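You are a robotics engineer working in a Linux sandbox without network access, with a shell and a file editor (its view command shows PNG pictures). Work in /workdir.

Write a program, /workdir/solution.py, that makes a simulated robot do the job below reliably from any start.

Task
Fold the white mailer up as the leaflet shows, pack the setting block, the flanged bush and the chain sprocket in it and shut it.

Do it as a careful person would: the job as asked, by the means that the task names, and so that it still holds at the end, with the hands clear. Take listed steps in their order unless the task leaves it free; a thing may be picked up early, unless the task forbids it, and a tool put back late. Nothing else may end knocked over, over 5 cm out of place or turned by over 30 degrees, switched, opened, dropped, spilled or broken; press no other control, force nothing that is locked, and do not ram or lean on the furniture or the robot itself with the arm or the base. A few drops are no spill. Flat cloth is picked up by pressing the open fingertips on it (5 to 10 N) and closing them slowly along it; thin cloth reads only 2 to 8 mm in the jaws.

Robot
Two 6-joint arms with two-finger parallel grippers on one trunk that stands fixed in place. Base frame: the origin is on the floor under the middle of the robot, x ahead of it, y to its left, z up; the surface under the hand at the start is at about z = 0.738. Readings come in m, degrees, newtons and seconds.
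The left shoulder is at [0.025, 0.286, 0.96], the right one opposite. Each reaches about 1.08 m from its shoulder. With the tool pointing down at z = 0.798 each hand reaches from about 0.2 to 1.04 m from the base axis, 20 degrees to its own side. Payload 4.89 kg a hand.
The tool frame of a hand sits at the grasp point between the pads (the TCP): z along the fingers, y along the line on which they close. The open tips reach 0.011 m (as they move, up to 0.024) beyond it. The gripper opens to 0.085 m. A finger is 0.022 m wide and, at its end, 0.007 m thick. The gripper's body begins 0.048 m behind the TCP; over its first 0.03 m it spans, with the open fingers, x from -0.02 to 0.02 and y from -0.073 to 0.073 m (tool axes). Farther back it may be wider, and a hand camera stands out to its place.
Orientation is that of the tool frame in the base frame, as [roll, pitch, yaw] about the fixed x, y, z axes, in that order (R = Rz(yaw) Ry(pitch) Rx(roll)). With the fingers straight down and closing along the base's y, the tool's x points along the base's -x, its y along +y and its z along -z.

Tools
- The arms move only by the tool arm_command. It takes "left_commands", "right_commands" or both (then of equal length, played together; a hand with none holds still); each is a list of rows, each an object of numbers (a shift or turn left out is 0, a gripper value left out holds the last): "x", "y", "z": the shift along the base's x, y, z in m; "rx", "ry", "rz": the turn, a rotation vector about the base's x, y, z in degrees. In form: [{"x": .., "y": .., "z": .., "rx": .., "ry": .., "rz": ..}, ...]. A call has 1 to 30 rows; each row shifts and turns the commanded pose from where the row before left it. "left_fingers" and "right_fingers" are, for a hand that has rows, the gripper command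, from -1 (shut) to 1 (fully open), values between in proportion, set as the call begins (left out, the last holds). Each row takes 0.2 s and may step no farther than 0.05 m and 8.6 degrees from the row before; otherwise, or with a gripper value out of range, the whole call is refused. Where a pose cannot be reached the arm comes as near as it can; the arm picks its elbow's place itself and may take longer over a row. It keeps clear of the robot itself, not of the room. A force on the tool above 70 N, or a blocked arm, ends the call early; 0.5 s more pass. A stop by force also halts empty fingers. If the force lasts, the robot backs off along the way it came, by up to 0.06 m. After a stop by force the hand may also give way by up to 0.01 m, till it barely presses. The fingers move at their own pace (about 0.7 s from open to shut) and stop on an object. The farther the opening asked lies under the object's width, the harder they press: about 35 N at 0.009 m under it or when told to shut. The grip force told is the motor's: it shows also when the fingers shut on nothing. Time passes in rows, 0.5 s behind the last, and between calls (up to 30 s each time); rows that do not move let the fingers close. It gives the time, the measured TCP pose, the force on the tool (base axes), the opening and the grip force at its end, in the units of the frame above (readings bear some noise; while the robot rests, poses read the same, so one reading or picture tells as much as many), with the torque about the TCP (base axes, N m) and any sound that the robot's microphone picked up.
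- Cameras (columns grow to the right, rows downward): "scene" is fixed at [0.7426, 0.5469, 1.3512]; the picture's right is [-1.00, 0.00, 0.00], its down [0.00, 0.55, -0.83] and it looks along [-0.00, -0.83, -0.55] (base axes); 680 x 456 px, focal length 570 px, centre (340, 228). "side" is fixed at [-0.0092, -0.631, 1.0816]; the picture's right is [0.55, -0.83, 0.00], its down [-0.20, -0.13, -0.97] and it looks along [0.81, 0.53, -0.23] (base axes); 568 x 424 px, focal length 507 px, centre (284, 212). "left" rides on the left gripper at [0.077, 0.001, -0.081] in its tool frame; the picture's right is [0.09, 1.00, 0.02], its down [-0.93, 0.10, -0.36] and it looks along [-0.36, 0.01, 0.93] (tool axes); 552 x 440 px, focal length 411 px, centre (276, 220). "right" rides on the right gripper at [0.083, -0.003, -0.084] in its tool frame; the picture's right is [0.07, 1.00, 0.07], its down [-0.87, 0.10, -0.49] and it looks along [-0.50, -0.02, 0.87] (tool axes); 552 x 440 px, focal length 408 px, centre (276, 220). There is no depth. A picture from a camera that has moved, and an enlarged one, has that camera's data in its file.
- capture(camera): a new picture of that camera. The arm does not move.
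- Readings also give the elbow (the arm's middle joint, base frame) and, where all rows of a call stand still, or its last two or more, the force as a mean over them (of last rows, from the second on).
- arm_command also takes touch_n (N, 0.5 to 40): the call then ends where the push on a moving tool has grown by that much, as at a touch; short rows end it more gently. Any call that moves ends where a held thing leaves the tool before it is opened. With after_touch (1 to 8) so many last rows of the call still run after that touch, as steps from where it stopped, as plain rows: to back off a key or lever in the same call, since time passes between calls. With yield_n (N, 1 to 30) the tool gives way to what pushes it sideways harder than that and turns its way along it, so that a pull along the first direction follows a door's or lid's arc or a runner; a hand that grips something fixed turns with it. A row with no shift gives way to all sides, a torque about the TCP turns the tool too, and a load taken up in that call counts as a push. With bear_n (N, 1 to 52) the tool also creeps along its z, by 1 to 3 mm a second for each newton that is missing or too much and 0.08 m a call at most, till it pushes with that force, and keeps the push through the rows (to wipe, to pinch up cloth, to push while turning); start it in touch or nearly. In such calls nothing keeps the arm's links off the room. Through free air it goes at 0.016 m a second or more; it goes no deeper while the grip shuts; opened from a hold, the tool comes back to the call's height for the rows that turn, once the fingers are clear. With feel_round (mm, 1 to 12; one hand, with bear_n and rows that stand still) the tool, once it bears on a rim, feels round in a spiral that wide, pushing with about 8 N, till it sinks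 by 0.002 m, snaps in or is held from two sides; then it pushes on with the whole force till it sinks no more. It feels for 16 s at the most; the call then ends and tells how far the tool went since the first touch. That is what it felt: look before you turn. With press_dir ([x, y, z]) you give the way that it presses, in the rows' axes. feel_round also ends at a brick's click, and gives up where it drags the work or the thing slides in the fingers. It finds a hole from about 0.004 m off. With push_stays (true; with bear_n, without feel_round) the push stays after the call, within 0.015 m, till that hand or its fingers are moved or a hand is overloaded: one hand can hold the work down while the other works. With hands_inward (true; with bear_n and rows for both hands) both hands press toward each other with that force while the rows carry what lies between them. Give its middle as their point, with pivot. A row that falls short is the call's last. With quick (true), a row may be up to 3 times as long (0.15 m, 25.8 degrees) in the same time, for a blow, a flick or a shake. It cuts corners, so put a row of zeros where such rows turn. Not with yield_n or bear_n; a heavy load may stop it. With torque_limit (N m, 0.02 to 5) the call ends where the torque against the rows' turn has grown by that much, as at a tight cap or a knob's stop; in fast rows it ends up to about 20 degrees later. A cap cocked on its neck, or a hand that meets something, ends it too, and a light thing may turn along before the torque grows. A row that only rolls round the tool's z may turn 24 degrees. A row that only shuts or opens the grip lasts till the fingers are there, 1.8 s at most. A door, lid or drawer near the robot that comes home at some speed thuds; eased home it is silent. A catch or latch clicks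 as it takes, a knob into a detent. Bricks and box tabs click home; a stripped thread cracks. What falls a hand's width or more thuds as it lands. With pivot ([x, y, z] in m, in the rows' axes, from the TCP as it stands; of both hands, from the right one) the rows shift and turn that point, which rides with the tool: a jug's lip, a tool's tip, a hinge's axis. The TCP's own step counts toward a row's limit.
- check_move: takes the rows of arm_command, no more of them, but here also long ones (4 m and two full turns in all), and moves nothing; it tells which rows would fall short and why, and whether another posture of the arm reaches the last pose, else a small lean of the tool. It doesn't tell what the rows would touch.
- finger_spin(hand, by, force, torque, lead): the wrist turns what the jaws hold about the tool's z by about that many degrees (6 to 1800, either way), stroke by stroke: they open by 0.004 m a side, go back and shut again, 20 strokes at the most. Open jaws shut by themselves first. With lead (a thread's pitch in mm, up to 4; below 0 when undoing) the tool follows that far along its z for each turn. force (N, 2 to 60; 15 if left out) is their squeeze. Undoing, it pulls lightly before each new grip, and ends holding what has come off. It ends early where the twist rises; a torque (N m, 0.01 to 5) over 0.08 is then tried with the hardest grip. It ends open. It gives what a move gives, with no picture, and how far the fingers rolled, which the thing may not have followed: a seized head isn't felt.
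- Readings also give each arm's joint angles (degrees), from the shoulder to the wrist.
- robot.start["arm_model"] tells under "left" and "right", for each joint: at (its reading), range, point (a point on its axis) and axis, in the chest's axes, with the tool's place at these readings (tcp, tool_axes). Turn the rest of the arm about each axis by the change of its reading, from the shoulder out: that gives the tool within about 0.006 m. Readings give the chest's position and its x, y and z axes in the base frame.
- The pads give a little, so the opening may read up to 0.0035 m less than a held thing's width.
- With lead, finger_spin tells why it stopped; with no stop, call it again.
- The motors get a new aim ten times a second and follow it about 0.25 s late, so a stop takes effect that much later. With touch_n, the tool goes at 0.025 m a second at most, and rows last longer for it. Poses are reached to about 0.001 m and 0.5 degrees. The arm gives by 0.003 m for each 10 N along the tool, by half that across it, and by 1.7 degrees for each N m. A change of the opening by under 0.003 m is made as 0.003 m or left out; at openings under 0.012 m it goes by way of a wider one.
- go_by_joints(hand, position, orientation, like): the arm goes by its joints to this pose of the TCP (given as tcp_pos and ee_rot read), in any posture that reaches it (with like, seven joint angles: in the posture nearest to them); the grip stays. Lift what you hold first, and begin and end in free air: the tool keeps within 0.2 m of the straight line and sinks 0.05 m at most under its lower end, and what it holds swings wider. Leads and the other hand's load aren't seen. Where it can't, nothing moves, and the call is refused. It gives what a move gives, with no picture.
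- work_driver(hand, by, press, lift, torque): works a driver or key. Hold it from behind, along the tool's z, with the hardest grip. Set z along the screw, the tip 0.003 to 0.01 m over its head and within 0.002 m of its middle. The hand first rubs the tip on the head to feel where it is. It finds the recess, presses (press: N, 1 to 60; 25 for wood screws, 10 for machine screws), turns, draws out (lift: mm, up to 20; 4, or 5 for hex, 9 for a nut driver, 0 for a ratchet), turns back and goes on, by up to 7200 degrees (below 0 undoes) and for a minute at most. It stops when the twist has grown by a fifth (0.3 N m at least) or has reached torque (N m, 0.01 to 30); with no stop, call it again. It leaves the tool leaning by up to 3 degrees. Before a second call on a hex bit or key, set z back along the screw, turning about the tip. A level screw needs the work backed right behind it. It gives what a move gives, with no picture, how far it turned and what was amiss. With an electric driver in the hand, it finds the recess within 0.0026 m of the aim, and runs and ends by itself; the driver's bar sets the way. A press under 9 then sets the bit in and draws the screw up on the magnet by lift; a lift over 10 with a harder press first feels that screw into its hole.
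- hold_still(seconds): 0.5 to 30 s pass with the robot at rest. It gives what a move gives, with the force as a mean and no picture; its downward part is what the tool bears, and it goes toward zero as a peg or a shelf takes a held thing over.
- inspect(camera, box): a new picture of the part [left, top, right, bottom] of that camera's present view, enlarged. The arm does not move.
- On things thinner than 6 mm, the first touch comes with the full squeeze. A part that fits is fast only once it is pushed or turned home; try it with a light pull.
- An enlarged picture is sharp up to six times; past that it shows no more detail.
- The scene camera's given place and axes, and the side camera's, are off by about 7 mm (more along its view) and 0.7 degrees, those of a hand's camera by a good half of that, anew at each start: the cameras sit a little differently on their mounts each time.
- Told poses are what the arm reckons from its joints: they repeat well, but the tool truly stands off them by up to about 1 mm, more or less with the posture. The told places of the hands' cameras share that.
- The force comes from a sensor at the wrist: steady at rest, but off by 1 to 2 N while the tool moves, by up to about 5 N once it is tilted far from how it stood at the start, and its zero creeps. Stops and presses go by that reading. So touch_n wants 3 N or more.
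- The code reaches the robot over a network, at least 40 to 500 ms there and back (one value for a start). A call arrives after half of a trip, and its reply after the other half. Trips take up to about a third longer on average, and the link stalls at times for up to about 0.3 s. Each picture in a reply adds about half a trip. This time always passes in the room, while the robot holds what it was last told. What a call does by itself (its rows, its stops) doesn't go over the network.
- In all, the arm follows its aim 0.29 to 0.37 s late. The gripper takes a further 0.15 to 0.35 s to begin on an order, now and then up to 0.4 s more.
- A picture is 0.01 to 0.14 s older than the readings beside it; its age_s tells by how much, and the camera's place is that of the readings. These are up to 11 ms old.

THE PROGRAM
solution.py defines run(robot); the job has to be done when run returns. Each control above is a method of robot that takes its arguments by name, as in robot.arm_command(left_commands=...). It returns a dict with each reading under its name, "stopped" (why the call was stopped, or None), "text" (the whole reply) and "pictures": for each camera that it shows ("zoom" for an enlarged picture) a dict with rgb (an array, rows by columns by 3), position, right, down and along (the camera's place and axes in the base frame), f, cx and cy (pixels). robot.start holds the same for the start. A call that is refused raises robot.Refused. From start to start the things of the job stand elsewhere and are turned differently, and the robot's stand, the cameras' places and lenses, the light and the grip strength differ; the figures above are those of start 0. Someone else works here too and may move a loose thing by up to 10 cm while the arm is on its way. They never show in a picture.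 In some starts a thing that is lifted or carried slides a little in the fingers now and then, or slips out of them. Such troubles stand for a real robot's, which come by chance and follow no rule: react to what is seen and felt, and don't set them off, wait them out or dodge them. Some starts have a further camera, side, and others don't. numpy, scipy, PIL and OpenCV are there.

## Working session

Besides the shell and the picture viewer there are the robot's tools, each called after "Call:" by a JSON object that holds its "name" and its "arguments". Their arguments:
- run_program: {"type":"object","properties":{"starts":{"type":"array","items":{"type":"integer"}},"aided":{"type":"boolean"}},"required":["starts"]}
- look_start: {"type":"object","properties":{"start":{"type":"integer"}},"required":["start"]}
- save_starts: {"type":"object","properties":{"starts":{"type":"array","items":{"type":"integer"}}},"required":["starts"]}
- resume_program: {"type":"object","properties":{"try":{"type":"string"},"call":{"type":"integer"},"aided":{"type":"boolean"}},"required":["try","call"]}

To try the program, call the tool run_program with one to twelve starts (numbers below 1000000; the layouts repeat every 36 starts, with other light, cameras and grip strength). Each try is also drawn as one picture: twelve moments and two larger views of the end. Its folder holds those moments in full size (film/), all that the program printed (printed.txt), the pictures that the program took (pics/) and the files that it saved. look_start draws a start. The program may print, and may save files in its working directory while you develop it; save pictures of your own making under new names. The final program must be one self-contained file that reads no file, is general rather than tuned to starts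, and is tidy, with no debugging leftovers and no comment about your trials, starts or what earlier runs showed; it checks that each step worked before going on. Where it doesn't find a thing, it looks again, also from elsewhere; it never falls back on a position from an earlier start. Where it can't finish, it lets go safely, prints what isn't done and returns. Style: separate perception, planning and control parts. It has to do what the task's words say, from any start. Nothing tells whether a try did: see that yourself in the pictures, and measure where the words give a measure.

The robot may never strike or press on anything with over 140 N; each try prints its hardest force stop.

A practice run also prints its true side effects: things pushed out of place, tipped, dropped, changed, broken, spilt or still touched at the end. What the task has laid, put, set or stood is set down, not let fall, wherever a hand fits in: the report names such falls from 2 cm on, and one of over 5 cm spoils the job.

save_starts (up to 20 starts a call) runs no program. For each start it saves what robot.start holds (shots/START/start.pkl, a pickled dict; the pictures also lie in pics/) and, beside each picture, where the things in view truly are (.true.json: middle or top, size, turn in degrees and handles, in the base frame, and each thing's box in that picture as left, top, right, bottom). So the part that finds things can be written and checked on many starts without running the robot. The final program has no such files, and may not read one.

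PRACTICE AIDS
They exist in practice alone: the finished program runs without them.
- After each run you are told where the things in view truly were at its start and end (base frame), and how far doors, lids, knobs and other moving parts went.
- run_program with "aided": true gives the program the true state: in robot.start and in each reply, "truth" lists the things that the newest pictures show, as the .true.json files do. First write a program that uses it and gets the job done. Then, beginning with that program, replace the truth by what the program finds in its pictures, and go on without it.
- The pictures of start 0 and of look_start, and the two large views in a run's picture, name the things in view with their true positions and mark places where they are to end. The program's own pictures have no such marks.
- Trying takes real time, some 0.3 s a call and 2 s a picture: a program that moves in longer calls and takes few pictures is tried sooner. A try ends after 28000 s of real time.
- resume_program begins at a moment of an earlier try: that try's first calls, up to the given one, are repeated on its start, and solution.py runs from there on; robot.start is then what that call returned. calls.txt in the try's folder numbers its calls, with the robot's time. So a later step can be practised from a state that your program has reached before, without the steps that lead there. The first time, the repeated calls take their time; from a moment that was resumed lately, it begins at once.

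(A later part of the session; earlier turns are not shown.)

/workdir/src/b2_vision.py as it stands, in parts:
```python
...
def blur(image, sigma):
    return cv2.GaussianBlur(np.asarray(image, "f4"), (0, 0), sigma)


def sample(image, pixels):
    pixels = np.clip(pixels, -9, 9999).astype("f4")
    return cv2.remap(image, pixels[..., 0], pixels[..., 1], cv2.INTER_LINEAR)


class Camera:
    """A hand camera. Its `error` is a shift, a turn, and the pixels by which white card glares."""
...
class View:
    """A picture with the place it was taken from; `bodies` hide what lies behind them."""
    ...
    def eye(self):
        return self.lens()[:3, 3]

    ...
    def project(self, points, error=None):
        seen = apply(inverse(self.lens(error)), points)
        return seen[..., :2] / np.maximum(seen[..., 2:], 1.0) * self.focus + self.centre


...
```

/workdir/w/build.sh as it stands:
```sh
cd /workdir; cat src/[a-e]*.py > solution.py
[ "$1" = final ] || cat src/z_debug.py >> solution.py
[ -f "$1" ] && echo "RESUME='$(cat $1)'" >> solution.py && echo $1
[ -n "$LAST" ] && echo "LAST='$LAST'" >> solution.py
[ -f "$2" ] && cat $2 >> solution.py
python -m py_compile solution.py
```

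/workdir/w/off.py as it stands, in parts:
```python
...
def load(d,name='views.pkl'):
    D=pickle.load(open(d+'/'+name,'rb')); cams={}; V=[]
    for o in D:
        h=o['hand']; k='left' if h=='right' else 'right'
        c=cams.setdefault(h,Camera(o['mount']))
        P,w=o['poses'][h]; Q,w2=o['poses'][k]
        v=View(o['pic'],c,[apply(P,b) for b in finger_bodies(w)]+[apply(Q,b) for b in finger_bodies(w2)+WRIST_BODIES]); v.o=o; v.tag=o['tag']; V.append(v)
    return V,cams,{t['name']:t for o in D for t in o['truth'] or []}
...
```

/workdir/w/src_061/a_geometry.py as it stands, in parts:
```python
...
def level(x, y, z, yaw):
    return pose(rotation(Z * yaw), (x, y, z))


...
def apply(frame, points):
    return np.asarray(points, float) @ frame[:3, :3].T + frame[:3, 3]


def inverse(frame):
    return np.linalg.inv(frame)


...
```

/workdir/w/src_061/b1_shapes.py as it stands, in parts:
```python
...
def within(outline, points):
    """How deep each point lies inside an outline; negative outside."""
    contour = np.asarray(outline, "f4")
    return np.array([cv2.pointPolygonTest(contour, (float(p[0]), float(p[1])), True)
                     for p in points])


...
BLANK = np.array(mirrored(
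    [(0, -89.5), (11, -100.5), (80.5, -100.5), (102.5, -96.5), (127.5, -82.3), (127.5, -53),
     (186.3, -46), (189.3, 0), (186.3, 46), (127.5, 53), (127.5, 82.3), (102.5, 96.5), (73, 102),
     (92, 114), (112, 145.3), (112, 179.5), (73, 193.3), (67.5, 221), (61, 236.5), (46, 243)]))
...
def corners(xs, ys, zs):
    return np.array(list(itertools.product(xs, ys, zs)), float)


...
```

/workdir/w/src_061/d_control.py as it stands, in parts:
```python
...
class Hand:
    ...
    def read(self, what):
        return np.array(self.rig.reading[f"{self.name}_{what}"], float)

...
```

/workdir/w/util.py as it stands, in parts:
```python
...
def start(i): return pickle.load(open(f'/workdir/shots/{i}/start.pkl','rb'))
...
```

```bash
cd /workdir && sed -i '/self.lines = lines/d' src/b3_things.py && cat > w/scr.py <<'EOF'
exec(open('/workdir/w/off.py').read())
import json
R={}
for n in range(int(sys.argv[1]),int(sys.argv[2])):
    S=pickle.load(open(f'shots/{n}/start.pkl','rb')); T={}
    for f in glob.glob(f'shots/{n}/pics/*.true.json'):
        j=json.load(open(f)); j=j if isinstance(j,list) else next(v for v in j.values() if isinstance(v,list) and v and isinstance(v[0],dict)) if any(isinstance(v,list) and v and isinstance(v[0],dict) for v in j.values()) else []
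        T.update({t['name']:t for t in j})
    t=T['white mailer']; F=level(*np.array(t['centre'])*1000,t['yaw']); z=F[2,3]
    P=corners(range(250,900,5),range(-450,451,5),[z]); w=within(BLANK,apply(inverse(F),P)); r={}
    for c in ('left','right','scene'):
        v=View(S['pictures'][c],Camera(np.eye(4)),[]); u=v.project(P[None]); ok=(sample(v.clear,u)[0]>.99)&((u[0,:,1]<260)|(c=='scene')); col=sample(v.rgb,u)[0]
        med=lambda k: np.median(col[k&ok],0) if (k&ok).sum()>60 else np.full(3,np.nan)
        g=v.rgb.mean(2); hp=g-blur(g,1); gr=lambda s: np.percentile(np.hypot(*np.gradient(blur(g,s))),99.5)
        r[c]=dict(wood=med((w<-15)&(P[:,0]>680)&(P[:,0]<860)),card=med(w>10),floor=med((P[:,0]<480)&(w<-15)),noise=np.median(np.abs(hp))*1.5,sharp=gr(.5)/gr(2))
    R[n]=r
pickle.dump(R,open('w/scr.pkl','wb'))
def top(name,f,cams=('left','right')):
    L=sorted((min([x for c in cams for x in [f(R[n][c])] if np.isfinite(x)],default=1e9),n) for n in R); L=[l for l in L if l[0]<1e8]
    print(f'{name:16s} n{len(L)} med {L[len(L)//2][0]:.2f} |',*[f'{n}:{x:.2f}' for x,n in L[:6]])
wh=lambda c:c@(-.5,.5,.5)
top('wood/floor red',lambda r:np.log((r['wood'][0]+10)/(r['floor'][0]+10)),('scene',))
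top('dark wood',lambda r:r['wood'][0]); top('bright wood',lambda r:-r['wood'][0]); top('dark scene',lambda r:r['wood'][0],('scene',))
top('white wood',lambda r:-wh(r['wood'])/wh(r['card']),('left','right','scene'))
top('noise',lambda r:-r['noise']); top('blur',lambda r:r['sharp'])
top('card white',lambda r:wh(r['card'])); top('card bright',lambda r:-r['card'].min())
EOF
python w/scr.py 200 300
```

```text
wood/floor red   n100 med 0.68 | 267:0.13 207:0.14 201:0.19 264:0.21 288:0.26 254:0.26
dark wood        n95 med 151.11 | 245:97.72 200:100.92 201:108.94 298:109.06 209:111.89 263:111.89
bright wood      n95 med -155.76 | 221:-229.84 220:-225.31 258:-218.57 237:-215.47 223:-211.56 276:-208.48
dark scene       n100 med 154.82 | 214:97.73 241:105.47 245:106.87 281:109.43 277:109.93 297:110.66
white wood       n100 med -0.14 | 224:-0.32 221:-0.30 294:-0.28 229:-0.27 223:-0.27 241:-0.26
noise            n100 med -1.49 | 282:-2.08 289:-2.04 288:-1.97 244:-1.97 274:-1.95 227:-1.93
blur             n100 med 2.04 | 298:1.33 297:1.55 286:1.56 279:1.62 232:1.66 234:1.67
card white       n97 med 87.42 | 226:59.24 231:61.32 230:61.43 267:61.46 254:62.75 200:66.45
card bright      n97 med -198.69 | 237:-254.43 202:-251.38 260:-250.56 249:-250.33 221:-250.17 293:-248.92
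```

```bash
cd /workdir && sh w/build.sh - && tail -1 solution.py
```

```text
    m.folds.update({k:folds[_short(k)] for k in PANELS if _short(k) in folds})
```

Call:
{"name": "run_program", "arguments": {"starts": [94,267,207,201,288,245,221,224,298,237,282,226], "aided": true}}

```text
start 94: the program ran to its end; ended at 1144 s after 507 calls; force stops 0; side effects: none; picture: runs/068_start94/film.png
truly, at the start (base frame, m): white mailer middle [0.782, 0.045, 0.75], turned -4.0 degrees; setting block middle [0.743, 0.463, 0.757], turned -24.0 degrees; white mailer inside top [0.782, 0.049, 0.751], turned -4.0 degrees; flanged bush middle [0.633, 0.412, 0.759], turned -75.0 degrees; chain sprocket middle [0.914, -0.101, 0.758], turned -53.0 degrees; white mailer left front ear middle [0.675, -0.022, 0.75], turned to -0.0 degrees (shut 90.0, open 0.0); white mailer left wall top middle [0.647, 0.055, 0.75], turned to -0.0 degrees (shut 90.0, open 0.0); white mailer left outer wall middle [0.674, 0.053, 0.75], turned to -0.0 degrees (shut 90.0, open 0.0); white mailer left inner wall middle [0.62, 0.057, 0.75], turned to -0.0 degrees (shut 90.0, open 0.0); white mailer front wall middle [0.777, -0.03, 0.75], turned to 0.0 degrees (shut 90.0, open 0.0); white mailer left back ear middle [0.686, 0.127, 0.75], turned to 0.0 degrees (shut 90.0, open 0.0); white mailer right front ear middle [0.879, -0.037, 0.75], turned to -0.0 degrees (shut 90.0, open 0.0); white mailer back wall middle [0.788, 0.121, 0.75], turned to -0.0 degrees (shut 90.0, open 0.0); white mailer right outer wall middle [0.89, 0.037, 0.75], turned to -0.0 degrees (shut 90.0, open 0.0); white mailer left lid wing middle [0.704, 0.203, 0.75], turned to 0.0 degrees (shut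 90.0, open 0.0); white mailer right wall top middle [0.918, 0.035, 0.75], turned to -0.0 degrees (shut 90.0, open 0.0)
truly, at the end (base frame, m): white mailer middle [0.681, 0.015, 0.75], turned -80.0 degrees; setting block middle [0.664, -0.001, 0.76], turned -79.0 degrees; white mailer inside top [0.685, 0.016, 0.751], turned -80.0 degrees; flanged bush middle [0.71, -0.009, 0.762], turned -64.0 degrees; chain sprocket middle [0.698, 0.052, 0.761], turned -58.0 degrees
truly, parts that move: white mailer left front ear turns from 90 (shut) to 0 (open) degrees: -0 at the start, -2.7 to 164.7 on the way, 89.4 at the end; white mailer left wall top turns from 90 (shut) to 0 (open) degrees: -0 at the start, -0 to 98.7 on the way, 93.4 at the end; white mailer left outer wall turns from 90 (shut) to 0 (open) degrees: -0 at the start, -1.7 to 90.6 on the way, 89.4 at the end; white mailer left inner wall turns from 90 (shut) to 0 (open) degrees: -0 at the start, -0 to 109 on the way, 85.7 at the end; white mailer front wall turns from 90 (shut) to 0 (open) degrees: 0 at the start, 0 to 137.3 on the way, 89.3 at the end; white mailer left back ear turns from 90 (shut) to 0 (open) degrees: 0 at the start, -3.3 to 164.7 on the way, 89.4 at the end; white mailer right front ear turns from 90 (shut) to 0 (open) degrees: -0 at the start, -4.8 to 164.9 on the way, 89.4 at the end; white mailer back wall turns from 90 (shut) to 0 (open) degrees: -0 at the start, -0 to 136.6 on the way, 91.2 at the end
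The mailer is folded, packed and shut.

start 267: the program ran to its end; ended at 1174 s after 512 calls; force stops 0; side effects: none; picture: runs/068_start267/film.png
truly, at the start (base frame, m): white mailer middle [0.785, 0.011, 0.743], turned -121.0 degrees; setting block middle [0.832, 0.259, 0.751], turned -144.0 degrees; white mailer inside top [0.788, 0.009, 0.745], turned -121.0 degrees; flanged bush middle [0.776, -0.208, 0.752], turned 0.0 degrees; chain sprocket middle [0.965, 0.105, 0.751], turned -164.0 degrees; white mailer right inner wall middle [0.7, -0.128, 0.743], turned to 0.0 degrees (shut 90.0, open 0.0); white mailer right wall top middle [0.714, -0.105, 0.743], turned to -0.0 degrees (shut 90.0, open 0.0); white mailer right outer wall middle [0.729, -0.081, 0.743], turned to -0.0 degrees (shut 90.0, open 0.0); white mailer right front ear middle [0.668, -0.037, 0.743], turned to -0.0 degrees (shut 90.0, open 0.0); white mailer right back ear middle [0.795, -0.115, 0.743], turned to 0.0 degrees (shut 90.0, open 0.0); white mailer right lid wing middle [0.868, -0.144, 0.743], turned to 0.0 degrees (shut 90.0, open 0.0); white mailer front wall middle [0.72, 0.051, 0.743], turned to 0.0 degrees (shut 90.0, open 0.0); white mailer back wall middle [0.85, -0.028, 0.743], turned to -0.0 degrees (shut 90.0, open 0.0); white mailer left front ear middle [0.774, 0.137, 0.743], turned to -0.0 degrees (shut 90.0, open 0.0); white mailer lid middle [0.913, -0.067, 0.743], turned to -0.0 degrees (shut 90.0, open 0.0); white mailer left inner wall middle [0.87, 0.15, 0.743], turned to 0.0 degrees (shut 90.0, open 0.0)
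truly, at the end (base frame, m): white mailer middle [0.672, -0.013, 0.743], turned -102.0 degrees; setting block middle [0.646, -0.021, 0.753], turned -102.0 degrees; white mailer inside top [0.676, -0.014, 0.745], turned -102.0 degrees; flanged bush middle [0.689, -0.047, 0.755], turned -22.0 degrees; chain sprocket middle [0.7, 0.014, 0.754], turned -157.0 degrees
truly, parts that move: white mailer right inner wall turns from 90 (shut) to 0 (open) degrees: 0 at the start, 0 to 110.2 on the way, 85.9 at the end; white mailer right wall top turns from 90 (shut) to 0 (open) degrees: -0 at the start, -0 to 98.1 on the way, 93.2 at the end; white mailer right outer wall turns from 90 (shut) to 0 (open) degrees: -0 at the start, -1.8 to 90.5 on the way, 89.4 at the end; white mailer right front ear turns from 90 (shut) to 0 (open) degrees: -0 at the start, -2.9 to 168.1 on the way, 89.4 at the end; white mailer right back ear turns from 90 (shut) to 0 (open) degrees: 0 at the start, -4.4 to 165.8 on the way, 89.4 at the end; white mailer right lid wing turns from 90 (shut) to 0 (open) degrees: 0 at the start, -3.1 to 155.4 on the way, 93.1 at the end; white mailer front wall turns from 90 (shut) to 0 (open) degrees: 0 at the start, 0 to 137.5 on the way, 89.3 at the end; white mailer back wall turns from 90 (shut) to 0 (open) degrees: -0 at the start, -0 to 137 on the way, 91.2 at the end
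The mailer is folded, packed and shut.

start 207: the program ran to its end; ended at 1129 s after 516 calls; force stops 0; side effects: none; picture: runs/068_start207/film.png
truly, at the start (base frame, m): white mailer middle [0.798, -0.154, 0.75], turned -136.0 degrees; setting block middle [0.814, -0.443, 0.757], turned -65.0 degrees; white mailer inside top [0.801, -0.157, 0.751], turned -136.0 degrees; flanged bush middle [0.852, 0.212, 0.759], turned 30.0 degrees; chain sprocket middle [0.846, 0.273, 0.757], turned 155.0 degrees; white mailer right inner wall middle [0.681, -0.267, 0.75], turned to 0.0 degrees (shut 90.0, open 0.0); white mailer right wall top middle [0.7, -0.248, 0.75], turned to -0.0 degrees (shut 90.0, open 0.0); white mailer right back ear middle [0.776, -0.278, 0.75], turned to 0.0 degrees (shut 90.0, open 0.0); white mailer right outer wall middle [0.72, -0.229, 0.75], turned to -0.0 degrees (shut 90.0, open 0.0); white mailer right lid wing middle [0.839, -0.325, 0.75], turned to 0.0 degrees (shut 90.0, open 0.0); white mailer right front ear middle [0.673, -0.171, 0.75], turned to -0.0 degrees (shut 90.0, open 0.0); white mailer back wall middle [0.851, -0.209, 0.75], turned to -0.0 degrees (shut 90.0, open 0.0); white mailer lid middle [0.903, -0.263, 0.75], turned to -0.0 degrees (shut 90.0, open 0.0); white mailer front wall middle [0.746, -0.099, 0.75], turned to 0.0 degrees (shut 90.0, open 0.0); white mailer tuck flap middle [0.951, -0.314, 0.75], turned to -0.0 degrees (shut 90.0, open 0.0); white mailer left front ear middle [0.82, -0.029, 0.75], turned to -0.0 degrees (shut 90.0, open 0.0)
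truly, at the end (base frame, m): white mailer middle [0.715, 0.002, 0.749], turned -88.0 degrees; setting block middle [0.695, -0.012, 0.76], turned -88.0 degrees; white mailer inside top [0.719, 0.002, 0.751], turned -88.0 degrees; flanged bush middle [0.739, -0.027, 0.761], turned 46.0 degrees; chain sprocket middle [0.737, 0.037, 0.76], turned 169.0 degrees
truly, parts that move: white mailer right inner wall turns from 90 (shut) to 0 (open) degrees: 0 at the start, 0 to 110.1 on the way, 85 at the end; white mailer right wall top turns from 90 (shut) to 0 (open) degrees: -0 at the start, -0 to 99.5 on the way, 94.2 at the end; white mailer right back ear turns from 90 (shut) to 0 (open) degrees: 0 at the start, -1.2 to 172 on the way, 89.4 at the end; white mailer right outer wall turns from 90 (shut) to 0 (open) degrees: -0 at the start, -0.8 to 90.5 on the way, 89.4 at the end; white mailer right lid wing turns from 90 (shut) to 0 (open) degrees: 0 at the start, 0 to 146.4 on the way, 88.7 at the end; white mailer right front ear turns from 90 (shut) to 0 (open) degrees: -0 at the start, -5.9 to 166 on the way, 89.4 at the end; white mailer back wall turns from 90 (shut) to 0 (open) degrees: -0 at the start, -0 to 137.4 on the way, 91.2 at the end; white mailer lid turns from 90 (shut) to 0 (open) degrees: -0 at the start, -0.8 to 91.5 on the way, 91.5 at the end
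The mailer is folded, packed and shut.

start 201: the program ran to its end; ended at 1173 s after 527 calls; force stops 0; side effects: none; picture: runs/068_start201/film.png
truly, at the start (base frame, m): white mailer middle [0.744, 0.069, 0.738], turned 17.0 degrees; setting block middle [0.756, -0.153, 0.745], turned -40.0 degrees; white mailer inside top [0.743, 0.073, 0.739], turned 17.0 degrees; flanged bush middle [0.816, 0.409, 0.746], turned -9.0 degrees; chain sprocket middle [0.753, 0.356, 0.745], turned 132.0 degrees; white mailer tuck flap middle [0.681, 0.281, 0.738], turned to -0.0 degrees (shut 90.0, open 0.0); white mailer left lid wing middle [0.615, 0.189, 0.738], turned to 0.0 degrees (shut 90.0, open 0.0); white mailer left front ear middle [0.668, -0.031, 0.738], turned to -0.0 degrees (shut 90.0, open 0.0); white mailer lid middle [0.701, 0.214, 0.738], turned to -0.0 degrees (shut 90.0, open 0.0); white mailer left inner wall middle [0.588, 0.023, 0.738], turned to -0.0 degrees (shut 90.0, open 0.0); white mailer left wall top middle [0.614, 0.031, 0.738], turned to -0.0 degrees (shut 90.0, open 0.0); white mailer left outer wall middle [0.641, 0.039, 0.738], turned to -0.0 degrees (shut 90.0, open 0.0); white mailer left back ear middle [0.625, 0.112, 0.738], turned to 0.0 degrees (shut 90.0, open 0.0); white mailer right lid wing middle [0.787, 0.24, 0.738], turned to 0.0 degrees (shut 90.0, open 0.0); white mailer front wall middle [0.766, -0.003, 0.738], turned to 0.0 degrees (shut 90.0, open 0.0); white mailer back wall middle [0.723, 0.142, 0.738], turned to -0.0 degrees (shut 90.0, open 0.0)
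truly, at the end (base frame, m): white mailer middle [0.664, -0.003, 0.738], turned -96.0 degrees; setting block middle [0.642, -0.014, 0.748], turned -96.0 degrees; white mailer inside top [0.668, -0.003, 0.739], turned -96.0 degrees; flanged bush middle [0.685, -0.035, 0.748], turned -14.0 degrees; chain sprocket middle [0.693, 0.027, 0.748], turned 133.0 degrees
truly, parts that move: white mailer tuck flap turns from 90 (shut) to 0 (open) degrees: -0 at the start, -0 to 97.6 on the way, 87.9 at the end; white mailer left lid wing turns from 90 (shut) to 0 (open) degrees: 0 at the start, 0 to 154.5 on the way, 92.5 at the end; white mailer left front ear turns from 90 (shut) to 0 (open) degrees: -0 at the start, -6 to 166 on the way, 89.4 at the end; white mailer lid turns from 90 (shut) to 0 (open) degrees: -0 at the start, -1.1 to 91.5 on the way, 91.5 at the end; white mailer left inner wall turns from 90 (shut) to 0 (open) degrees: -0 at the start, -0 to 111 on the way, 85.9 at the end; white mailer left wall top turns from 90 (shut) to 0 (open) degrees: -0 at the start, -0.1 to 99.2 on the way, 93.2 at the end; white mailer left outer wall turns from 90 (shut) to 0 (open) degrees: -0 at the start, -0.7 to 90.4 on the way, 89.4 at the end; white mailer left back ear turns from 90 (shut) to 0 (open) degrees: 0 at the start, -1.4 to 164.9 on the way, 89.4 at the end
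The mailer is folded, packed and shut.

start 288: the program ran to its end; ended at 1164 s after 549 calls; force stops 0; side effects: none; picture: runs/068_start288/film.png
truly, at the start (base frame, m): white mailer middle [0.794, -0.172, 0.74], turned -126.0 degrees; setting block middle [0.712, 0.052, 0.748], turned 137.0 degrees; white mailer inside top [0.797, -0.174, 0.741], turned -126.0 degrees; flanged bush middle [0.836, 0.033, 0.748], turned -114.0 degrees; chain sprocket middle [0.762, -0.503, 0.748], turned 171.0 degrees; white mailer left front ear middle [0.793, -0.045, 0.74], turned to -0.0 degrees (shut 90.0, open 0.0); white mailer front wall middle [0.733, -0.127, 0.74], turned to 0.0 degrees (shut 90.0, open 0.0); white mailer right inner wall middle [0.699, -0.304, 0.74], turned to 0.0 degrees (shut 90.0, open 0.0); white mailer right wall top middle [0.715, -0.282, 0.74], turned to -0.0 degrees (shut 90.0, open 0.0); white mailer right front ear middle [0.674, -0.211, 0.74], turned to -0.0 degrees (shut 90.0, open 0.0); white mailer left outer wall middle [0.857, -0.084, 0.74], turned to -0.0 degrees (shut 90.0, open 0.0); white mailer left wall top middle [0.874, -0.061, 0.74], turned to -0.0 degrees (shut 90.0, open 0.0); white mailer right outer wall middle [0.731, -0.259, 0.74], turned to -0.0 degrees (shut 90.0, open 0.0); white mailer left inner wall middle [0.889, -0.04, 0.74], turned to 0.0 degrees (shut 90.0, open 0.0); white mailer right back ear middle [0.795, -0.298, 0.74], turned to 0.0 degrees (shut 90.0, open 0.0); white mailer left back ear middle [0.914, -0.133, 0.74], turned to 0.0 degrees (shut 90.0, open 0.0)
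truly, at the end (base frame, m): white mailer middle [0.686, -0.015, 0.74], turned -103.0 degrees; setting block middle [0.662, -0.023, 0.751], turned 77.0 degrees; white mailer inside top [0.69, -0.016, 0.741], turned -103.0 degrees; flanged bush middle [0.702, -0.05, 0.751], turned -110.0 degrees; chain sprocket middle [0.714, 0.013, 0.751], turned 153.0 degrees
truly, parts that move: white mailer left front ear turns from 90 (shut) to 0 (open) degrees: -0 at the start, -7 to 172 on the way, 89.4 at the end; white mailer front wall turns from 90 (shut) to 0 (open) degrees: 0 at the start, 0 to 138.1 on the way, 89.3 at the end; white mailer right inner wall turns from 90 (shut) to 0 (open) degrees: 0 at the start, 0 to 109.6 on the way, 86.2 at the end; white mailer right wall top turns from 90 (shut) to 0 (open) degrees: -0 at the start, -0 to 95.4 on the way, 92.9 at the end; white mailer right front ear turns from 90 (shut) to 0 (open) degrees: -0 at the start, -3.4 to 166 on the way, 89.4 at the end; white mailer left outer wall turns from 90 (shut) to 0 (open) degrees: -0 at the start, -0.7 to 90.5 on the way, 89.4 at the end; white mailer left wall top turns from 90 (shut) to 0 (open) degrees: -0 at the start, -0 to 99.4 on the way, 94 at the end; white mailer right outer wall turns from 90 (shut) to 0 (open) degrees: -0 at the start, -2.1 to 90.5 on the way, 89.4 at the end
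The mailer is folded, packed and shut.

start 245: the program ran to its end; ended at 1069 s after 481 calls; force stops 0; side effects: none; picture: runs/068_start245/film.png
truly, at the start (base frame, m): white mailer middle [0.712, -0.044, 0.742], turned -122.0 degrees; setting block middle [0.727, -0.377, 0.75], turned -103.0 degrees; white mailer inside top [0.716, -0.046, 0.743], turned -122.0 degrees; flanged bush middle [0.851, 0.269, 0.751], turned -122.0 degrees; chain sprocket middle [0.868, 0.175, 0.749], turned -158.0 degrees; white mailer left front ear middle [0.703, 0.082, 0.742], turned to -0.0 degrees (shut 90.0, open 0.0); white mailer right inner wall middle [0.626, -0.183, 0.742], turned to 0.0 degrees (shut 90.0, open 0.0); white mailer right wall top middle [0.641, -0.16, 0.742], turned to -0.0 degrees (shut 90.0, open 0.0); white mailer right back ear middle [0.722, -0.17, 0.742], turned to 0.0 degrees (shut 90.0, open 0.0); white mailer right outer wall middle [0.655, -0.136, 0.742], turned to -0.0 degrees (shut 90.0, open 0.0); white mailer right lid wing middle [0.794, -0.2, 0.742], turned to 0.0 degrees (shut 90.0, open 0.0); white mailer left inner wall middle [0.799, 0.094, 0.742], turned to 0.0 degrees (shut 90.0, open 0.0); white mailer left wall top middle [0.784, 0.071, 0.742], turned to -0.0 degrees (shut 90.0, open 0.0); white mailer left outer wall middle [0.77, 0.047, 0.742], turned to -0.0 degrees (shut 90.0, open 0.0); white mailer front wall middle [0.648, -0.004, 0.742], turned to 0.0 degrees (shut 90.0, open 0.0); white mailer right front ear middle [0.595, -0.091, 0.742], turned to -0.0 degrees (shut 90.0, open 0.0)
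truly, at the end (base frame, m): white mailer middle [0.689, -0.02, 0.742], turned -105.0 degrees; setting block middle [0.666, -0.027, 0.753], turned -105.0 degrees; white mailer inside top [0.693, -0.021, 0.743], turned -105.0 degrees; flanged bush middle [0.704, -0.055, 0.754], turned -129.0 degrees; chain sprocket middle [0.719, 0.006, 0.752], turned -156.0 degrees
truly, parts that move: white mailer left front ear turns from 90 (shut) to 0 (open) degrees: -0 at the start, -6.1 to 166.3 on the way, 89.4 at the end; white mailer right inner wall turns from 90 (shut) to 0 (open) degrees: 0 at the start, 0 to 109.7 on the way, 86.3 at the end; white mailer right wall top turns from 90 (shut) to 0 (open) degrees: -0 at the start, -0 to 98.1 on the way, 92.8 at the end; white mailer right back ear turns from 90 (shut) to 0 (open) degrees: 0 at the start, -4.9 to 167.2 on the way, 89.4 at the end; white mailer right outer wall turns from 90 (shut) to 0 (open) degrees: -0 at the start, -1.9 to 90.5 on the way, 89.4 at the end; white mailer right lid wing turns from 90 (shut) to 0 (open) degrees: 0 at the start, -3.3 to 153.6 on the way, 92 at the end; white mailer left inner wall turns from 90 (shut) to 0 (open) degrees: 0 at the start, 0 to 110.3 on the way, 85.1 at the end; white mailer left wall top turns from 90 (shut) to 0 (open) degrees: -0 at the start, -0 to 99.2 on the way, 94 at the end
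The mailer is folded, packed and shut.

start 221: the program ran to its end; ended at 1242 s after 570 calls; force stops 0; side effects: none; picture: runs/068_start221/film.png
truly, at the start (base frame, m): white mailer middle [0.807, -0.12, 0.733], turned 81.0 degrees; setting block middle [1.015, 0.195, 0.742], turned 89.0 degrees; white mailer inside top [0.803, -0.12, 0.735], turned 81.0 degrees; flanged bush middle [0.84, 0.233, 0.741], turned -176.0 degrees; chain sprocket middle [0.782, -0.335, 0.741], turned 130.0 degrees; white mailer left inner wall middle [0.782, -0.281, 0.733], turned to -0.0 degrees (shut 90.0, open 0.0); white mailer left back ear middle [0.717, -0.21, 0.733], turned to 0.0 degrees (shut 90.0, open 0.0); white mailer left lid wing middle [0.643, -0.186, 0.733], turned to 0.0 degrees (shut 90.0, open 0.0); white mailer left wall top middle [0.786, -0.255, 0.733], turned to -0.0 degrees (shut 90.0, open 0.0); white mailer left outer wall middle [0.79, -0.227, 0.733], turned to -0.0 degrees (shut 90.0, open 0.0); white mailer right lid wing middle [0.671, -0.009, 0.733], turned to 0.0 degrees (shut 90.0, open 0.0); white mailer left front ear middle [0.865, -0.233, 0.733], turned to -0.0 degrees (shut 90.0, open 0.0); white mailer right back ear middle [0.749, -0.008, 0.733], turned to 0.0 degrees (shut 90.0, open 0.0); white mailer lid middle [0.658, -0.097, 0.733], turned to -0.0 degrees (shut 90.0, open 0.0); white mailer back wall middle [0.732, -0.109, 0.733], turned to -0.0 degrees (shut 90.0, open 0.0); white mailer right inner wall middle [0.832, 0.041, 0.733], turned to 0.0 degrees (shut 90.0, open 0.0)
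truly, at the end (base frame, m): white mailer middle [0.703, -0.018, 0.733], turned -104.0 degrees; setting block middle [0.678, -0.026, 0.744], turned 76.0 degrees; white mailer inside top [0.707, -0.019, 0.735], turned -104.0 degrees; flanged bush middle [0.718, -0.054, 0.744], turned -178.0 degrees; chain sprocket middle [0.733, 0.009, 0.744], turned 113.0 degrees
truly, parts that move: white mailer left inner wall turns from 90 (shut) to 0 (open) degrees: -0 at the start, -0 to 108.9 on the way, 85 at the end; white mailer left back ear turns from 90 (shut) to 0 (open) degrees: 0 at the start, -1.4 to 166.1 on the way, 89.4 at the end; white mailer left lid wing turns from 90 (shut) to 0 (open) degrees: 0 at the start, 0 to 152.4 on the way, 91.2 at the end; white mailer left wall top turns from 90 (shut) to 0 (open) degrees: -0 at the start, -0 to 99.4 on the way, 94.1 at the end; white mailer left outer wall turns from 90 (shut) to 0 (open) degrees: -0 at the start, -0.5 to 90.4 on the way, 89.4 at the end; white mailer right lid wing turns from 90 (shut) to 0 (open) degrees: 0 at the start, -2.9 to 155.7 on the way, 93.3 at the end; white mailer left front ear turns from 90 (shut) to 0 (open) degrees: -0 at the start, -5 to 166.1 on the way, 89.4 at the end; white mailer right back ear turns from 90 (shut) to 0 (open) degrees: 0 at the start, -3.6 to 172 on the way, 89.4 at the end
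The mailer is folded, packed and shut.

start 224: the program ran to its end; ended at 1180 s after 517 calls; force stops 0; side effects: none; picture: runs/068_start224/film.png
truly, at the start (base frame, m): white mailer middle [0.726, 0.14, 0.733], turned -48.0 degrees; setting block middle [0.707, 0.44, 0.741], turned -119.0 degrees; white mailer inside top [0.729, 0.143, 0.735], turned -48.0 degrees; flanged bush middle [0.905, -0.056, 0.741], turned -56.0 degrees; chain sprocket middle [0.793, 0.458, 0.742], turned 135.0 degrees; white mailer right front ear middle [0.74, 0.015, 0.733], turned to -0.0 degrees (shut 90.0, open 0.0); white mailer front wall middle [0.67, 0.089, 0.733], turned to 0.0 degrees (shut 90.0, open 0.0); white mailer right inner wall middle [0.836, 0.02, 0.733], turned to 0.0 degrees (shut 90.0, open 0.0); white mailer right wall top middle [0.818, 0.04, 0.733], turned to -0.0 degrees (shut 90.0, open 0.0); white mailer right outer wall middle [0.799, 0.061, 0.733], turned to -0.0 degrees (shut 90.0, open 0.0); white mailer left inner wall middle [0.617, 0.261, 0.733], turned to 0.0 degrees (shut 90.0, open 0.0); white mailer left front ear middle [0.603, 0.166, 0.733], turned to -0.0 degrees (shut 90.0, open 0.0); white mailer right back ear middle [0.85, 0.115, 0.733], turned to 0.0 degrees (shut 90.0, open 0.0); white mailer left wall top middle [0.635, 0.241, 0.733], turned to -0.0 degrees (shut 90.0, open 0.0); white mailer left back ear middle [0.713, 0.266, 0.733], turned to 0.0 degrees (shut 90.0, open 0.0); white mailer left outer wall middle [0.654, 0.22, 0.733], turned to -0.0 degrees (shut 90.0, open 0.0)
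truly, at the end (base frame, m): white mailer middle [0.676, 0.017, 0.733], turned -80.0 degrees; setting block middle [0.658, 0.001, 0.744], turned -80.0 degrees; white mailer inside top [0.68, 0.018, 0.735], turned -80.0 degrees; flanged bush middle [0.706, -0.008, 0.744], turned -65.0 degrees; chain sprocket middle [0.693, 0.054, 0.744], turned 141.0 degrees
truly, parts that move: white mailer right front ear turns from 90 (shut) to 0 (open) degrees: -0 at the start, -4.6 to 166.1 on the way, 89.4 at the end; white mailer front wall turns from 90 (shut) to 0 (open) degrees: 0 at the start, 0 to 137.2 on the way, 89.3 at the end; white mailer right inner wall turns from 90 (shut) to 0 (open) degrees: 0 at the start, 0 to 109.2 on the way, 85.3 at the end; white mailer right wall top turns from 90 (shut) to 0 (open) degrees: -0 at the start, -0 to 99.5 on the way, 93.8 at the end; white mailer right outer wall turns from 90 (shut) to 0 (open) degrees: -0 at the start, -0.5 to 90.5 on the way, 89.4 at the end; white mailer left inner wall turns from 90 (shut) to 0 (open) degrees: 0 at the start, 0 to 109.3 on the way, 85.8 at the end; white mailer left front ear turns from 90 (shut) to 0 (open) degrees: -0 at the start, -2.7 to 167.8 on the way, 89.4 at the end; white mailer right back ear turns from 90 (shut) to 0 (open) degrees: 0 at the start, -1.4 to 165.7 on the way, 89.4 at the end
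The mailer is folded, packed and shut.

start 298: the program ran to its end; ended at 1266 s after 491 calls; force stops 0; side effects: none; picture: runs/068_start298/film.png
truly, at the start (base frame, m): white mailer middle [0.761, -0.049, 0.748], turned -49.0 degrees; setting block middle [0.884, 0.178, 0.756], turned 96.0 degrees; white mailer inside top [0.764, -0.046, 0.749], turned -49.0 degrees; flanged bush middle [0.877, -0.248, 0.757], turned -151.0 degrees; chain sprocket middle [0.748, 0.36, 0.756], turned 61.0 degrees; white mailer front wall middle [0.704, -0.099, 0.748], turned to 0.0 degrees (shut 90.0, open 0.0); white mailer right front ear middle [0.772, -0.175, 0.748], turned to -0.0 degrees (shut 90.0, open 0.0); white mailer left inner wall middle [0.654, 0.074, 0.748], turned to 0.0 degrees (shut 90.0, open 0.0); white mailer left wall top middle [0.671, 0.053, 0.748], turned to -0.0 degrees (shut 90.0, open 0.0); white mailer left front ear middle [0.638, -0.021, 0.748], turned to -0.0 degrees (shut 90.0, open 0.0); white mailer left back ear middle [0.75, 0.077, 0.748], turned to 0.0 degrees (shut 90.0, open 0.0); white mailer right outer wall middle [0.832, -0.13, 0.748], turned to -0.0 degrees (shut 90.0, open 0.0); white mailer left lid wing middle [0.816, 0.119, 0.748], turned to 0.0 degrees (shut 90.0, open 0.0); white mailer right wall top middle [0.851, -0.151, 0.748], turned to -0.0 degrees (shut 90.0, open 0.0); white mailer right inner wall middle [0.869, -0.171, 0.748], turned to 0.0 degrees (shut 90.0, open 0.0); white mailer left outer wall middle [0.69, 0.032, 0.748], turned to -0.0 degrees (shut 90.0, open 0.0)
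truly, at the end (base frame, m): white mailer middle [0.673, 0.016, 0.748], turned -80.0 degrees; setting block middle [0.652, -0.001, 0.759], turned 100.0 degrees; white mailer inside top [0.677, 0.017, 0.749], turned -80.0 degrees; flanged bush middle [0.701, -0.01, 0.759], turned -153.0 degrees; chain sprocket middle [0.688, 0.051, 0.759], turned 76.0 degrees
truly, parts that move: white mailer front wall turns from 90 (shut) to 0 (open) degrees: 0 at the start, 0 to 137.4 on the way, 89.3 at the end; white mailer right front ear turns from 90 (shut) to 0 (open) degrees: -0 at the start, -5.2 to 172 on the way, 89.4 at the end; white mailer left inner wall turns from 90 (shut) to 0 (open) degrees: 0 at the start, 0 to 109.8 on the way, 85.9 at the end; white mailer left wall top turns from 90 (shut) to 0 (open) degrees: -0 at the start, -0 to 97.7 on the way, 93.3 at the end; white mailer left front ear turns from 90 (shut) to 0 (open) degrees: -0 at the start, -2.7 to 166.7 on the way, 89.4 at the end; white mailer left back ear turns from 90 (shut) to 0 (open) degrees: 0 at the start, -3.9 to 164.9 on the way, 89.4 at the end; white mailer right outer wall turns from 90 (shut) to 0 (open) degrees: -0 at the start, -0.5 to 90.5 on the way, 89.4 at the end; white mailer left lid wing turns from 90 (shut) to 0 (open) degrees: 0 at the start, -2.7 to 153.7 on the way, 92.1 at the end
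The mailer is folded, packed and shut.

start 237: the program ran to its end; ended at 1273 s after 519 calls; force stops 0; side effects: none; picture: runs/068_start237/film.png
truly, at the start (base frame, m): white mailer middle [0.744, 0.069, 0.738], turned 17.0 degrees; setting block middle [0.756, -0.153, 0.745], turned -40.0 degrees; white mailer inside top [0.743, 0.073, 0.739], turned 17.0 degrees; flanged bush middle [0.816, 0.409, 0.746], turned -9.0 degrees; chain sprocket middle [0.753, 0.356, 0.745], turned 132.0 degrees; white mailer left front ear middle [0.668, -0.031, 0.738], turned to -0.0 degrees (shut 90.0, open 0.0); white mailer left inner wall middle [0.588, 0.023, 0.738], turned to -0.0 degrees (shut 90.0, open 0.0); white mailer left wall top middle [0.614, 0.031, 0.738], turned to -0.0 degrees (shut 90.0, open 0.0); white mailer left outer wall middle [0.641, 0.039, 0.738], turned to -0.0 degrees (shut 90.0, open 0.0); white mailer front wall middle [0.766, -0.003, 0.738], turned to 0.0 degrees (shut 90.0, open 0.0); white mailer tuck flap middle [0.681, 0.281, 0.738], turned to -0.0 degrees (shut 90.0, open 0.0); white mailer left back ear middle [0.625, 0.112, 0.738], turned to 0.0 degrees (shut 90.0, open 0.0); white mailer lid middle [0.701, 0.214, 0.738], turned to -0.0 degrees (shut 90.0, open 0.0); white mailer back wall middle [0.723, 0.142, 0.738], turned to -0.0 degrees (shut 90.0, open 0.0); white mailer left lid wing middle [0.615, 0.189, 0.738], turned to 0.0 degrees (shut 90.0, open 0.0); white mailer right lid wing middle [0.787, 0.24, 0.738], turned to 0.0 degrees (shut 90.0, open 0.0)
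truly, at the end (base frame, m): white mailer middle [0.667, -0.004, 0.738], turned -94.0 degrees; setting block middle [0.646, -0.016, 0.748], turned -94.0 degrees; white mailer inside top [0.671, -0.004, 0.739], turned -94.0 degrees; flanged bush middle [0.689, -0.036, 0.748], turned -12.0 degrees; chain sprocket middle [0.691, 0.027, 0.748], turned 133.0 degrees
truly, parts that move: white mailer left front ear turns from 90 (shut) to 0 (open) degrees: -0 at the start, -5.3 to 166.5 on the way, 89.4 at the end; white mailer left inner wall turns from 90 (shut) to 0 (open) degrees: -0 at the start, -0 to 111.3 on the way, 85.1 at the end; white mailer left wall top turns from 90 (shut) to 0 (open) degrees: -0 at the start, -0 to 99.4 on the way, 94 at the end; white mailer left outer wall turns from 90 (shut) to 0 (open) degrees: -0 at the start, -0.6 to 90.5 on the way, 89.4 at the end; white mailer front wall turns from 90 (shut) to 0 (open) degrees: 0 at the start, 0 to 137.5 on the way, 89.3 at the end; white mailer tuck flap turns from 90 (shut) to 0 (open) degrees: -0 at the start, -0 to 97.5 on the way, 87.9 at the end; white mailer left back ear turns from 90 (shut) to 0 (open) degrees: 0 at the start, -1.4 to 164.3 on the way, 89.4 at the end; white mailer lid turns from 90 (shut) to 0 (open) degrees: -0 at the start, -1.1 to 91.5 on the way, 91.5 at the end
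The mailer is folded, packed and shut.

start 282: the program ran to its end; ended at 445 s after 179 calls; force stops 0; side effects: none; picture: runs/068_start282/film.png
truly, at the start (base frame, m): white mailer middle [0.727, 0.284, 0.747], turned 139.0 degrees; setting block middle [0.922, -0.091, 0.755], turned -150.0 degrees; white mailer inside top [0.725, 0.281, 0.748], turned 139.0 degrees; flanged bush middle [0.688, 0.599, 0.754], turned 91.0 degrees; chain sprocket middle [0.78, 0.602, 0.755], turned -94.0 degrees; white mailer tuck flap middle [0.583, 0.117, 0.747], turned to -0.0 degrees (shut 90.0, open 0.0); white mailer lid middle [0.629, 0.17, 0.747], turned to -0.0 degrees (shut 90.0, open 0.0); white mailer right lid wing middle [0.561, 0.228, 0.747], turned to 0.0 degrees (shut 90.0, open 0.0); white mailer left lid wing middle [0.696, 0.111, 0.747], turned to 0.0 degrees (shut 90.0, open 0.0); white mailer back wall middle [0.678, 0.226, 0.747], turned to -0.0 degrees (shut 90.0, open 0.0); white mailer right inner wall middle [0.604, 0.39, 0.747], turned to 0.0 degrees (shut 90.0, open 0.0); white mailer right back ear middle [0.601, 0.294, 0.747], turned to 0.0 degrees (shut 90.0, open 0.0); white mailer right wall top middle [0.625, 0.373, 0.747], turned to -0.0 degrees (shut 90.0, open 0.0); white mailer right front ear middle [0.699, 0.407, 0.747], turned to -0.0 degrees (shut 90.0, open 0.0); white mailer right outer wall middle [0.646, 0.354, 0.747], turned to -0.0 degrees (shut 90.0, open 0.0); white mailer left back ear middle [0.756, 0.161, 0.747], turned to 0.0 degrees (shut 90.0, open 0.0)
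truly, at the end (base frame, m): white mailer middle [0.632, -0.001, 0.747], turned 7.0 degrees; setting block middle [0.91, -0.165, 0.755], turned -120.0 degrees; white mailer inside top [0.632, 0.003, 0.748], turned 7.0 degrees; flanged bush middle [0.688, 0.599, 0.754], turned 91.0 degrees; chain sprocket middle [0.78, 0.602, 0.755], turned -94.0 degrees; white mailer left front ear middle [0.538, -0.069, 0.769], turned to -0.3 degrees (shut 90.0, open 0.0); white mailer left inner wall middle [0.471, -0.022, 0.744], turned to 0.1 degrees (shut 90.0, open 0.0); white mailer left wall top middle [0.498, -0.019, 0.745], turned to -0.1 degrees (shut 90.0, open 0.0); white mailer left outer wall middle [0.525, -0.015, 0.746], turned to -1.8 degrees (shut 90.0, open 0.0); white mailer front wall middle [0.639, -0.055, 0.771], turned to 82.3 degrees (shut 90.0, open 0.0); white mailer left back ear middle [0.521, 0.06, 0.746], turned to 0.0 degrees (shut 90.0, open 0.0); white mailer back wall middle [0.622, 0.074, 0.747], turned to -0.0 degrees (shut 90.0, open 0.0); white mailer right front ear middle [0.74, -0.043, 0.77], turned to -1.3 degrees (shut 90.0, open 0.0); white mailer left lid wing middle [0.524, 0.137, 0.747], turned to 0.1 degrees (shut 90.0, open 0.0); white mailer right outer wall middle [0.739, 0.013, 0.747], turned to -0.3 degrees (shut 90.0, open 0.0)
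truly, parts that move: white mailer tuck flap turns from 90 (shut) to 0 (open) degrees: -0 at the start, -0 to 0.1 on the way, 0 at the end; white mailer lid turns from 90 (shut) to 0 (open) degrees: -0 at the start, -0 to 0.2 on the way, 0.2 at the end; white mailer right lid wing turns from 90 (shut) to 0 (open) degrees: 0 at the start, 0 to 0.2 on the way, 0 at the end; white mailer left lid wing turns from 90 (shut) to 0 (open) degrees: 0 at the start, 0 to 0.1 on the way, 0.1 at the end; white mailer back wall turns from 90 (shut) to 0 (open) degrees: -0 at the start, -0 to 1.9 on the way, -0 at the end; white mailer right inner wall turns from 90 (shut) to 0 (open) degrees: 0 at the start, 0 to 0 on the way, 0 at the end; white mailer right back ear turns from 90 (shut) to 0 (open) degrees: 0 at the start, 0 to 0.2 on the way, 0 at the end; white mailer right wall top turns from 90 (shut) to 0 (open) degrees: -0 at the start, -0 to -0 on the way, -0 at the end
at call 174 ['raise_walls', 'raise_wall']
Stopped: go_by_joints was refused: it found no way there; nothing moved. Not done: raise the front and back walls; turn the mailer to the front; fold in the ears; roll the side walls over the ears; pack the parts; fold the lid's wings and flap; shut the lid.

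start 226: the program ran to its end; ended at 1103 s after 485 calls; force stops 0; side effects: none; picture: runs/068_start226/film.png
truly, at the start (base frame, m): white mailer middle [0.761, -0.049, 0.748], turned -49.0 degrees; setting block middle [0.884, 0.178, 0.756], turned 96.0 degrees; white mailer inside top [0.764, -0.046, 0.749], turned -49.0 degrees; flanged bush middle [0.877, -0.248, 0.757], turned -151.0 degrees; chain sprocket middle [0.748, 0.36, 0.756], turned 61.0 degrees; white mailer front wall middle [0.704, -0.099, 0.748], turned to 0.0 degrees (shut 90.0, open 0.0); white mailer right front ear middle [0.772, -0.175, 0.748], turned to -0.0 degrees (shut 90.0, open 0.0); white mailer left front ear middle [0.638, -0.021, 0.748], turned to -0.0 degrees (shut 90.0, open 0.0); white mailer right outer wall middle [0.832, -0.13, 0.748], turned to -0.0 degrees (shut 90.0, open 0.0); white mailer right wall top middle [0.851, -0.151, 0.748], turned to -0.0 degrees (shut 90.0, open 0.0); white mailer right inner wall middle [0.869, -0.171, 0.748], turned to 0.0 degrees (shut 90.0, open 0.0); white mailer left outer wall middle [0.69, 0.032, 0.748], turned to -0.0 degrees (shut 90.0, open 0.0); white mailer left wall top middle [0.671, 0.053, 0.748], turned to -0.0 degrees (shut 90.0, open 0.0); white mailer back wall middle [0.818, 0.002, 0.748], turned to -0.0 degrees (shut 90.0, open 0.0); white mailer right back ear middle [0.885, -0.076, 0.748], turned to 0.0 degrees (shut 90.0, open 0.0); white mailer left inner wall middle [0.654, 0.074, 0.748], turned to 0.0 degrees (shut 90.0, open 0.0)
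truly, at the end (base frame, m): white mailer middle [0.675, 0.016, 0.748], turned -82.0 degrees; setting block middle [0.653, 0.0, 0.759], turned 97.0 degrees; white mailer inside top [0.679, 0.017, 0.749], turned -82.0 degrees; flanged bush middle [0.705, -0.01, 0.759], turned -155.0 degrees; chain sprocket middle [0.695, 0.052, 0.759], turned 73.0 degrees
truly, parts that move: white mailer front wall turns from 90 (shut) to 0 (open) degrees: 0 at the start, 0 to 137.6 on the way, 89.3 at the end; white mailer right front ear turns from 90 (shut) to 0 (open) degrees: -0 at the start, -5.7 to 172 on the way, 89.4 at the end; white mailer left front ear turns from 90 (shut) to 0 (open) degrees: -0 at the start, -3.1 to 172 on the way, 89.4 at the end; white mailer right outer wall turns from 90 (shut) to 0 (open) degrees: -0 at the start, -0.6 to 90.5 on the way, 89.4 at the end; white mailer right wall top turns from 90 (shut) to 0 (open) degrees: -0 at the start, -0 to 99.3 on the way, 94.1 at the end; white mailer right inner wall turns from 90 (shut) to 0 (open) degrees: 0 at the start, 0 to 109.6 on the way, 85 at the end; white mailer left outer wall turns from 90 (shut) to 0 (open) degrees: -0 at the start, -1.9 to 90.4 on the way, 89.4 at the end; white mailer left wall top turns from 90 (shut) to 0 (open) degrees: -0 at the start, -0 to 95.8 on the way, 93.1 at the end
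The mailer is folded, packed and shut.
```

```bash
cd /workdir && sed -n '/STEP raise_walls/,$p' runs/068_start282/log.txt | cut -c1-130 | grep -v '^  File\|^    [~^a-z]' | head -32; grep -h BENCH runs/060_start66/log.txt; grep 'like' runs/060_start66/log.txt | cut -c1-120; grep -c 'FIXED\|NOT SEEN' runs/068*/log.txt | tr '\n' ' '; grep -h 'FIXED\|NOT SEEN\|CAL False' runs/068*/log.txt | cut -c1-100; for d in runs/068*; do echo ${d#runs/068_} $(grep -o 'agr [0-9.]*' $d/log.txt | sort | head -2 | cut -c5-) $(grep -c 'PART.*False' $d/log.txt) $(grep like $d/log.txt | awk '{print $1}' | while read n; do awk -v n=$n '$1==n-1{t=$2} $1==n{printf "%.1f ", $2-t}' $d/calls.txt; done); done; cat w/t8.py | head -60
```

```text
STEP raise_walls call 158
   159 377.2 observe r [ -47.4 -105.6  209.1] e[-0.1  0.2  0. ] F[ 0.3  1.1 -1.2] w0.0
   161 380.0 observe r [   5.4 -113.9  187.3] e[ 0.8 -0.8  0.4] F[ 0.1  0.5 -1.2] w0.0
SEE #34 call 162 agr 0.99 [632.   -1.3 745. ] 7.8 err [ 0.9  0.5 -0.5] -0.2 front=0/0 back=-1/0
   163 385.1 rest l [-52.3 442.3 321.8] e[-0.2  0.6 -0.5] F[-0.2 -0.8  0.1] w0.0
   164 389.2 rest r [-169.1 -408.9  322.1] e[-0.1 -0.4 -0.2] F[ 0.4  0.  -0.9] w0.0
   165 392.8 raise_wall like r [-80.4 -92.2 150.9] e[  88.9  317.7 -172.1] F[ 4.6  1.5 -2.6] w0.0
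   166 395.1 raise_wall r [-115.6 -127.7    2.5] e[-0.1 -0.2  1. ] F[ 5.   1.9 -2.2] w34.0
   167 396.3 raise_wall r [-115.6 -127.6    1.2] e[-0.1 -0.2 -0.3] F[ 4.8  2.2 -2.1] w34.0
   168 397.9 raise_wall r [-65.8 -78.    1.2] e[ 0.2  0.  -0.3] F[ 4.8  2.2 -2.5] w34.0
   169 399.6 raise_wall r [-65.8 -77.6   1.7] e[0.2 0.5 0.2] F[4.3 2.2 0.1] w2.9
   170 405.6 raise_wall r [-66.9 -30.9  22.1] e[-0.9  0.   3.9] F[ 3.1 -5.   9.9] w4.0
   171 424.5 raise_wall
   172 427.5 raise_wall r [-66.1 -51.8  28.5] e[-0.1  0.6  0.6] F[ 3.4 -0.1 -0.7] w2.9
   173 429.2 raise_wall r [-66.1 -51.7  28.6] e[-0.1  0.7  0.6] F[ 3.5  0.2 -1.1] w30.1
   174 432.0 raise_wall r [-115.5 -123.9  227.2] e[-0.1  0.2 -0.1] F[ 3.1  0.6 -1.1] w30.1
Traceback (most recent call last):
Refused: it found no way there; nothing moved

The above exception was the direct cause of the following exception:

Traceback (most recent call last):
<run_path>.Trouble: go_by_joints was refused: it found no way there; nothing moved

   175 433.9 withdraw l [-52.2 441.9 322. ] e[-0.1  0.   0.1] F[ 0.1 -0.2  0.2] w10.1
   176 438.5 withdraw touch_n l [-52.2 441.6 412.3] e[-0.1 -0.3  0.6] F[ 0.2 -0.4  0. ] w10.1
BENCH [594.7   0.  744.7] 14.6
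   165 351.5 raise_wall like r [-79.8 -92.  150.8] e[  90.3  318.6 -172.7] F[-0.7  2.1  4.9] w0.0
   175 393.8 raise_wall like r [-169.2 -407.9  321.6] e[ -54.3 -286.    95. ] F[0.5 1.3 1.5] w30.0
   181 408.5 raise_wall like l [-84.6 110.1 151.1] e[ -36.5 -332.4 -172.4] F[ 2.4 -0.3  3.5] w0.0
   191 450.5 raise_wall like l [-48.  439.7 322.6] e[ 77.7 317.6  84.3] F[-1.  -0.4  0.2] w30.0
runs/068_start201/log.txt:1 runs/068_start207/log.txt:1 runs/068_start221/log.txt:1 runs/068_start224/log.txt:1 runs/068_start226/log.txt:1 runs/068_start237/log.txt:1 runs/068_start245/log.txt:1 runs/068_start267/log.txt:1 runs/068_start282/log.txt:0 runs/068_start288/log.txt:1 runs/068_start298/log.txt:1 runs/068_start94/log.txt:0 FIXED flap
FIXED flap
FIXED flap
FIXED flap
FIXED flap
FIXED flap
FIXED flap
FIXED flap
FIXED flap
FIXED flap
start201 0.86 0.89 0 3.5 4.8 4.0 5.1
start207 0.82 0.89 0 3.7 4.7 3.9 4.9
start221 0.85 0.85 0 3.4 4.6 4.2 5.1
start224 0.82 0.87 0 3.6 4.8 4.1 5.2
start226 0.88 0.89 0 3.5 4.8 4.0 5.0
start237 0.86 0.92 0 3.8 5.0 4.2 5.2
start245 0.86 0.88 0 3.5 4.9 4.1 5.1
start267 0.89 0.89 0 3.6 4.8 4.2 5.1
start282 0.97 0.97 0 3.6
start288 0.88 0.92 1 3.4 4.6 4.0 5.0
start298 0.89 0.90 0 3.7 5.0 4.3 5.3
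start94 0.87 0.89 1 3.5 4.7 4.2 5.2
exec(open('/workdir/w/mock.py').read())
from multiprocessing import Pool
def f(a): trial(*a)
with Pool(4) as p: p.map(f,[(0,ex,ang,-1 if ang>0 else 1) for ex in (580,630) for ang in (-15,-1,1,15)])
```

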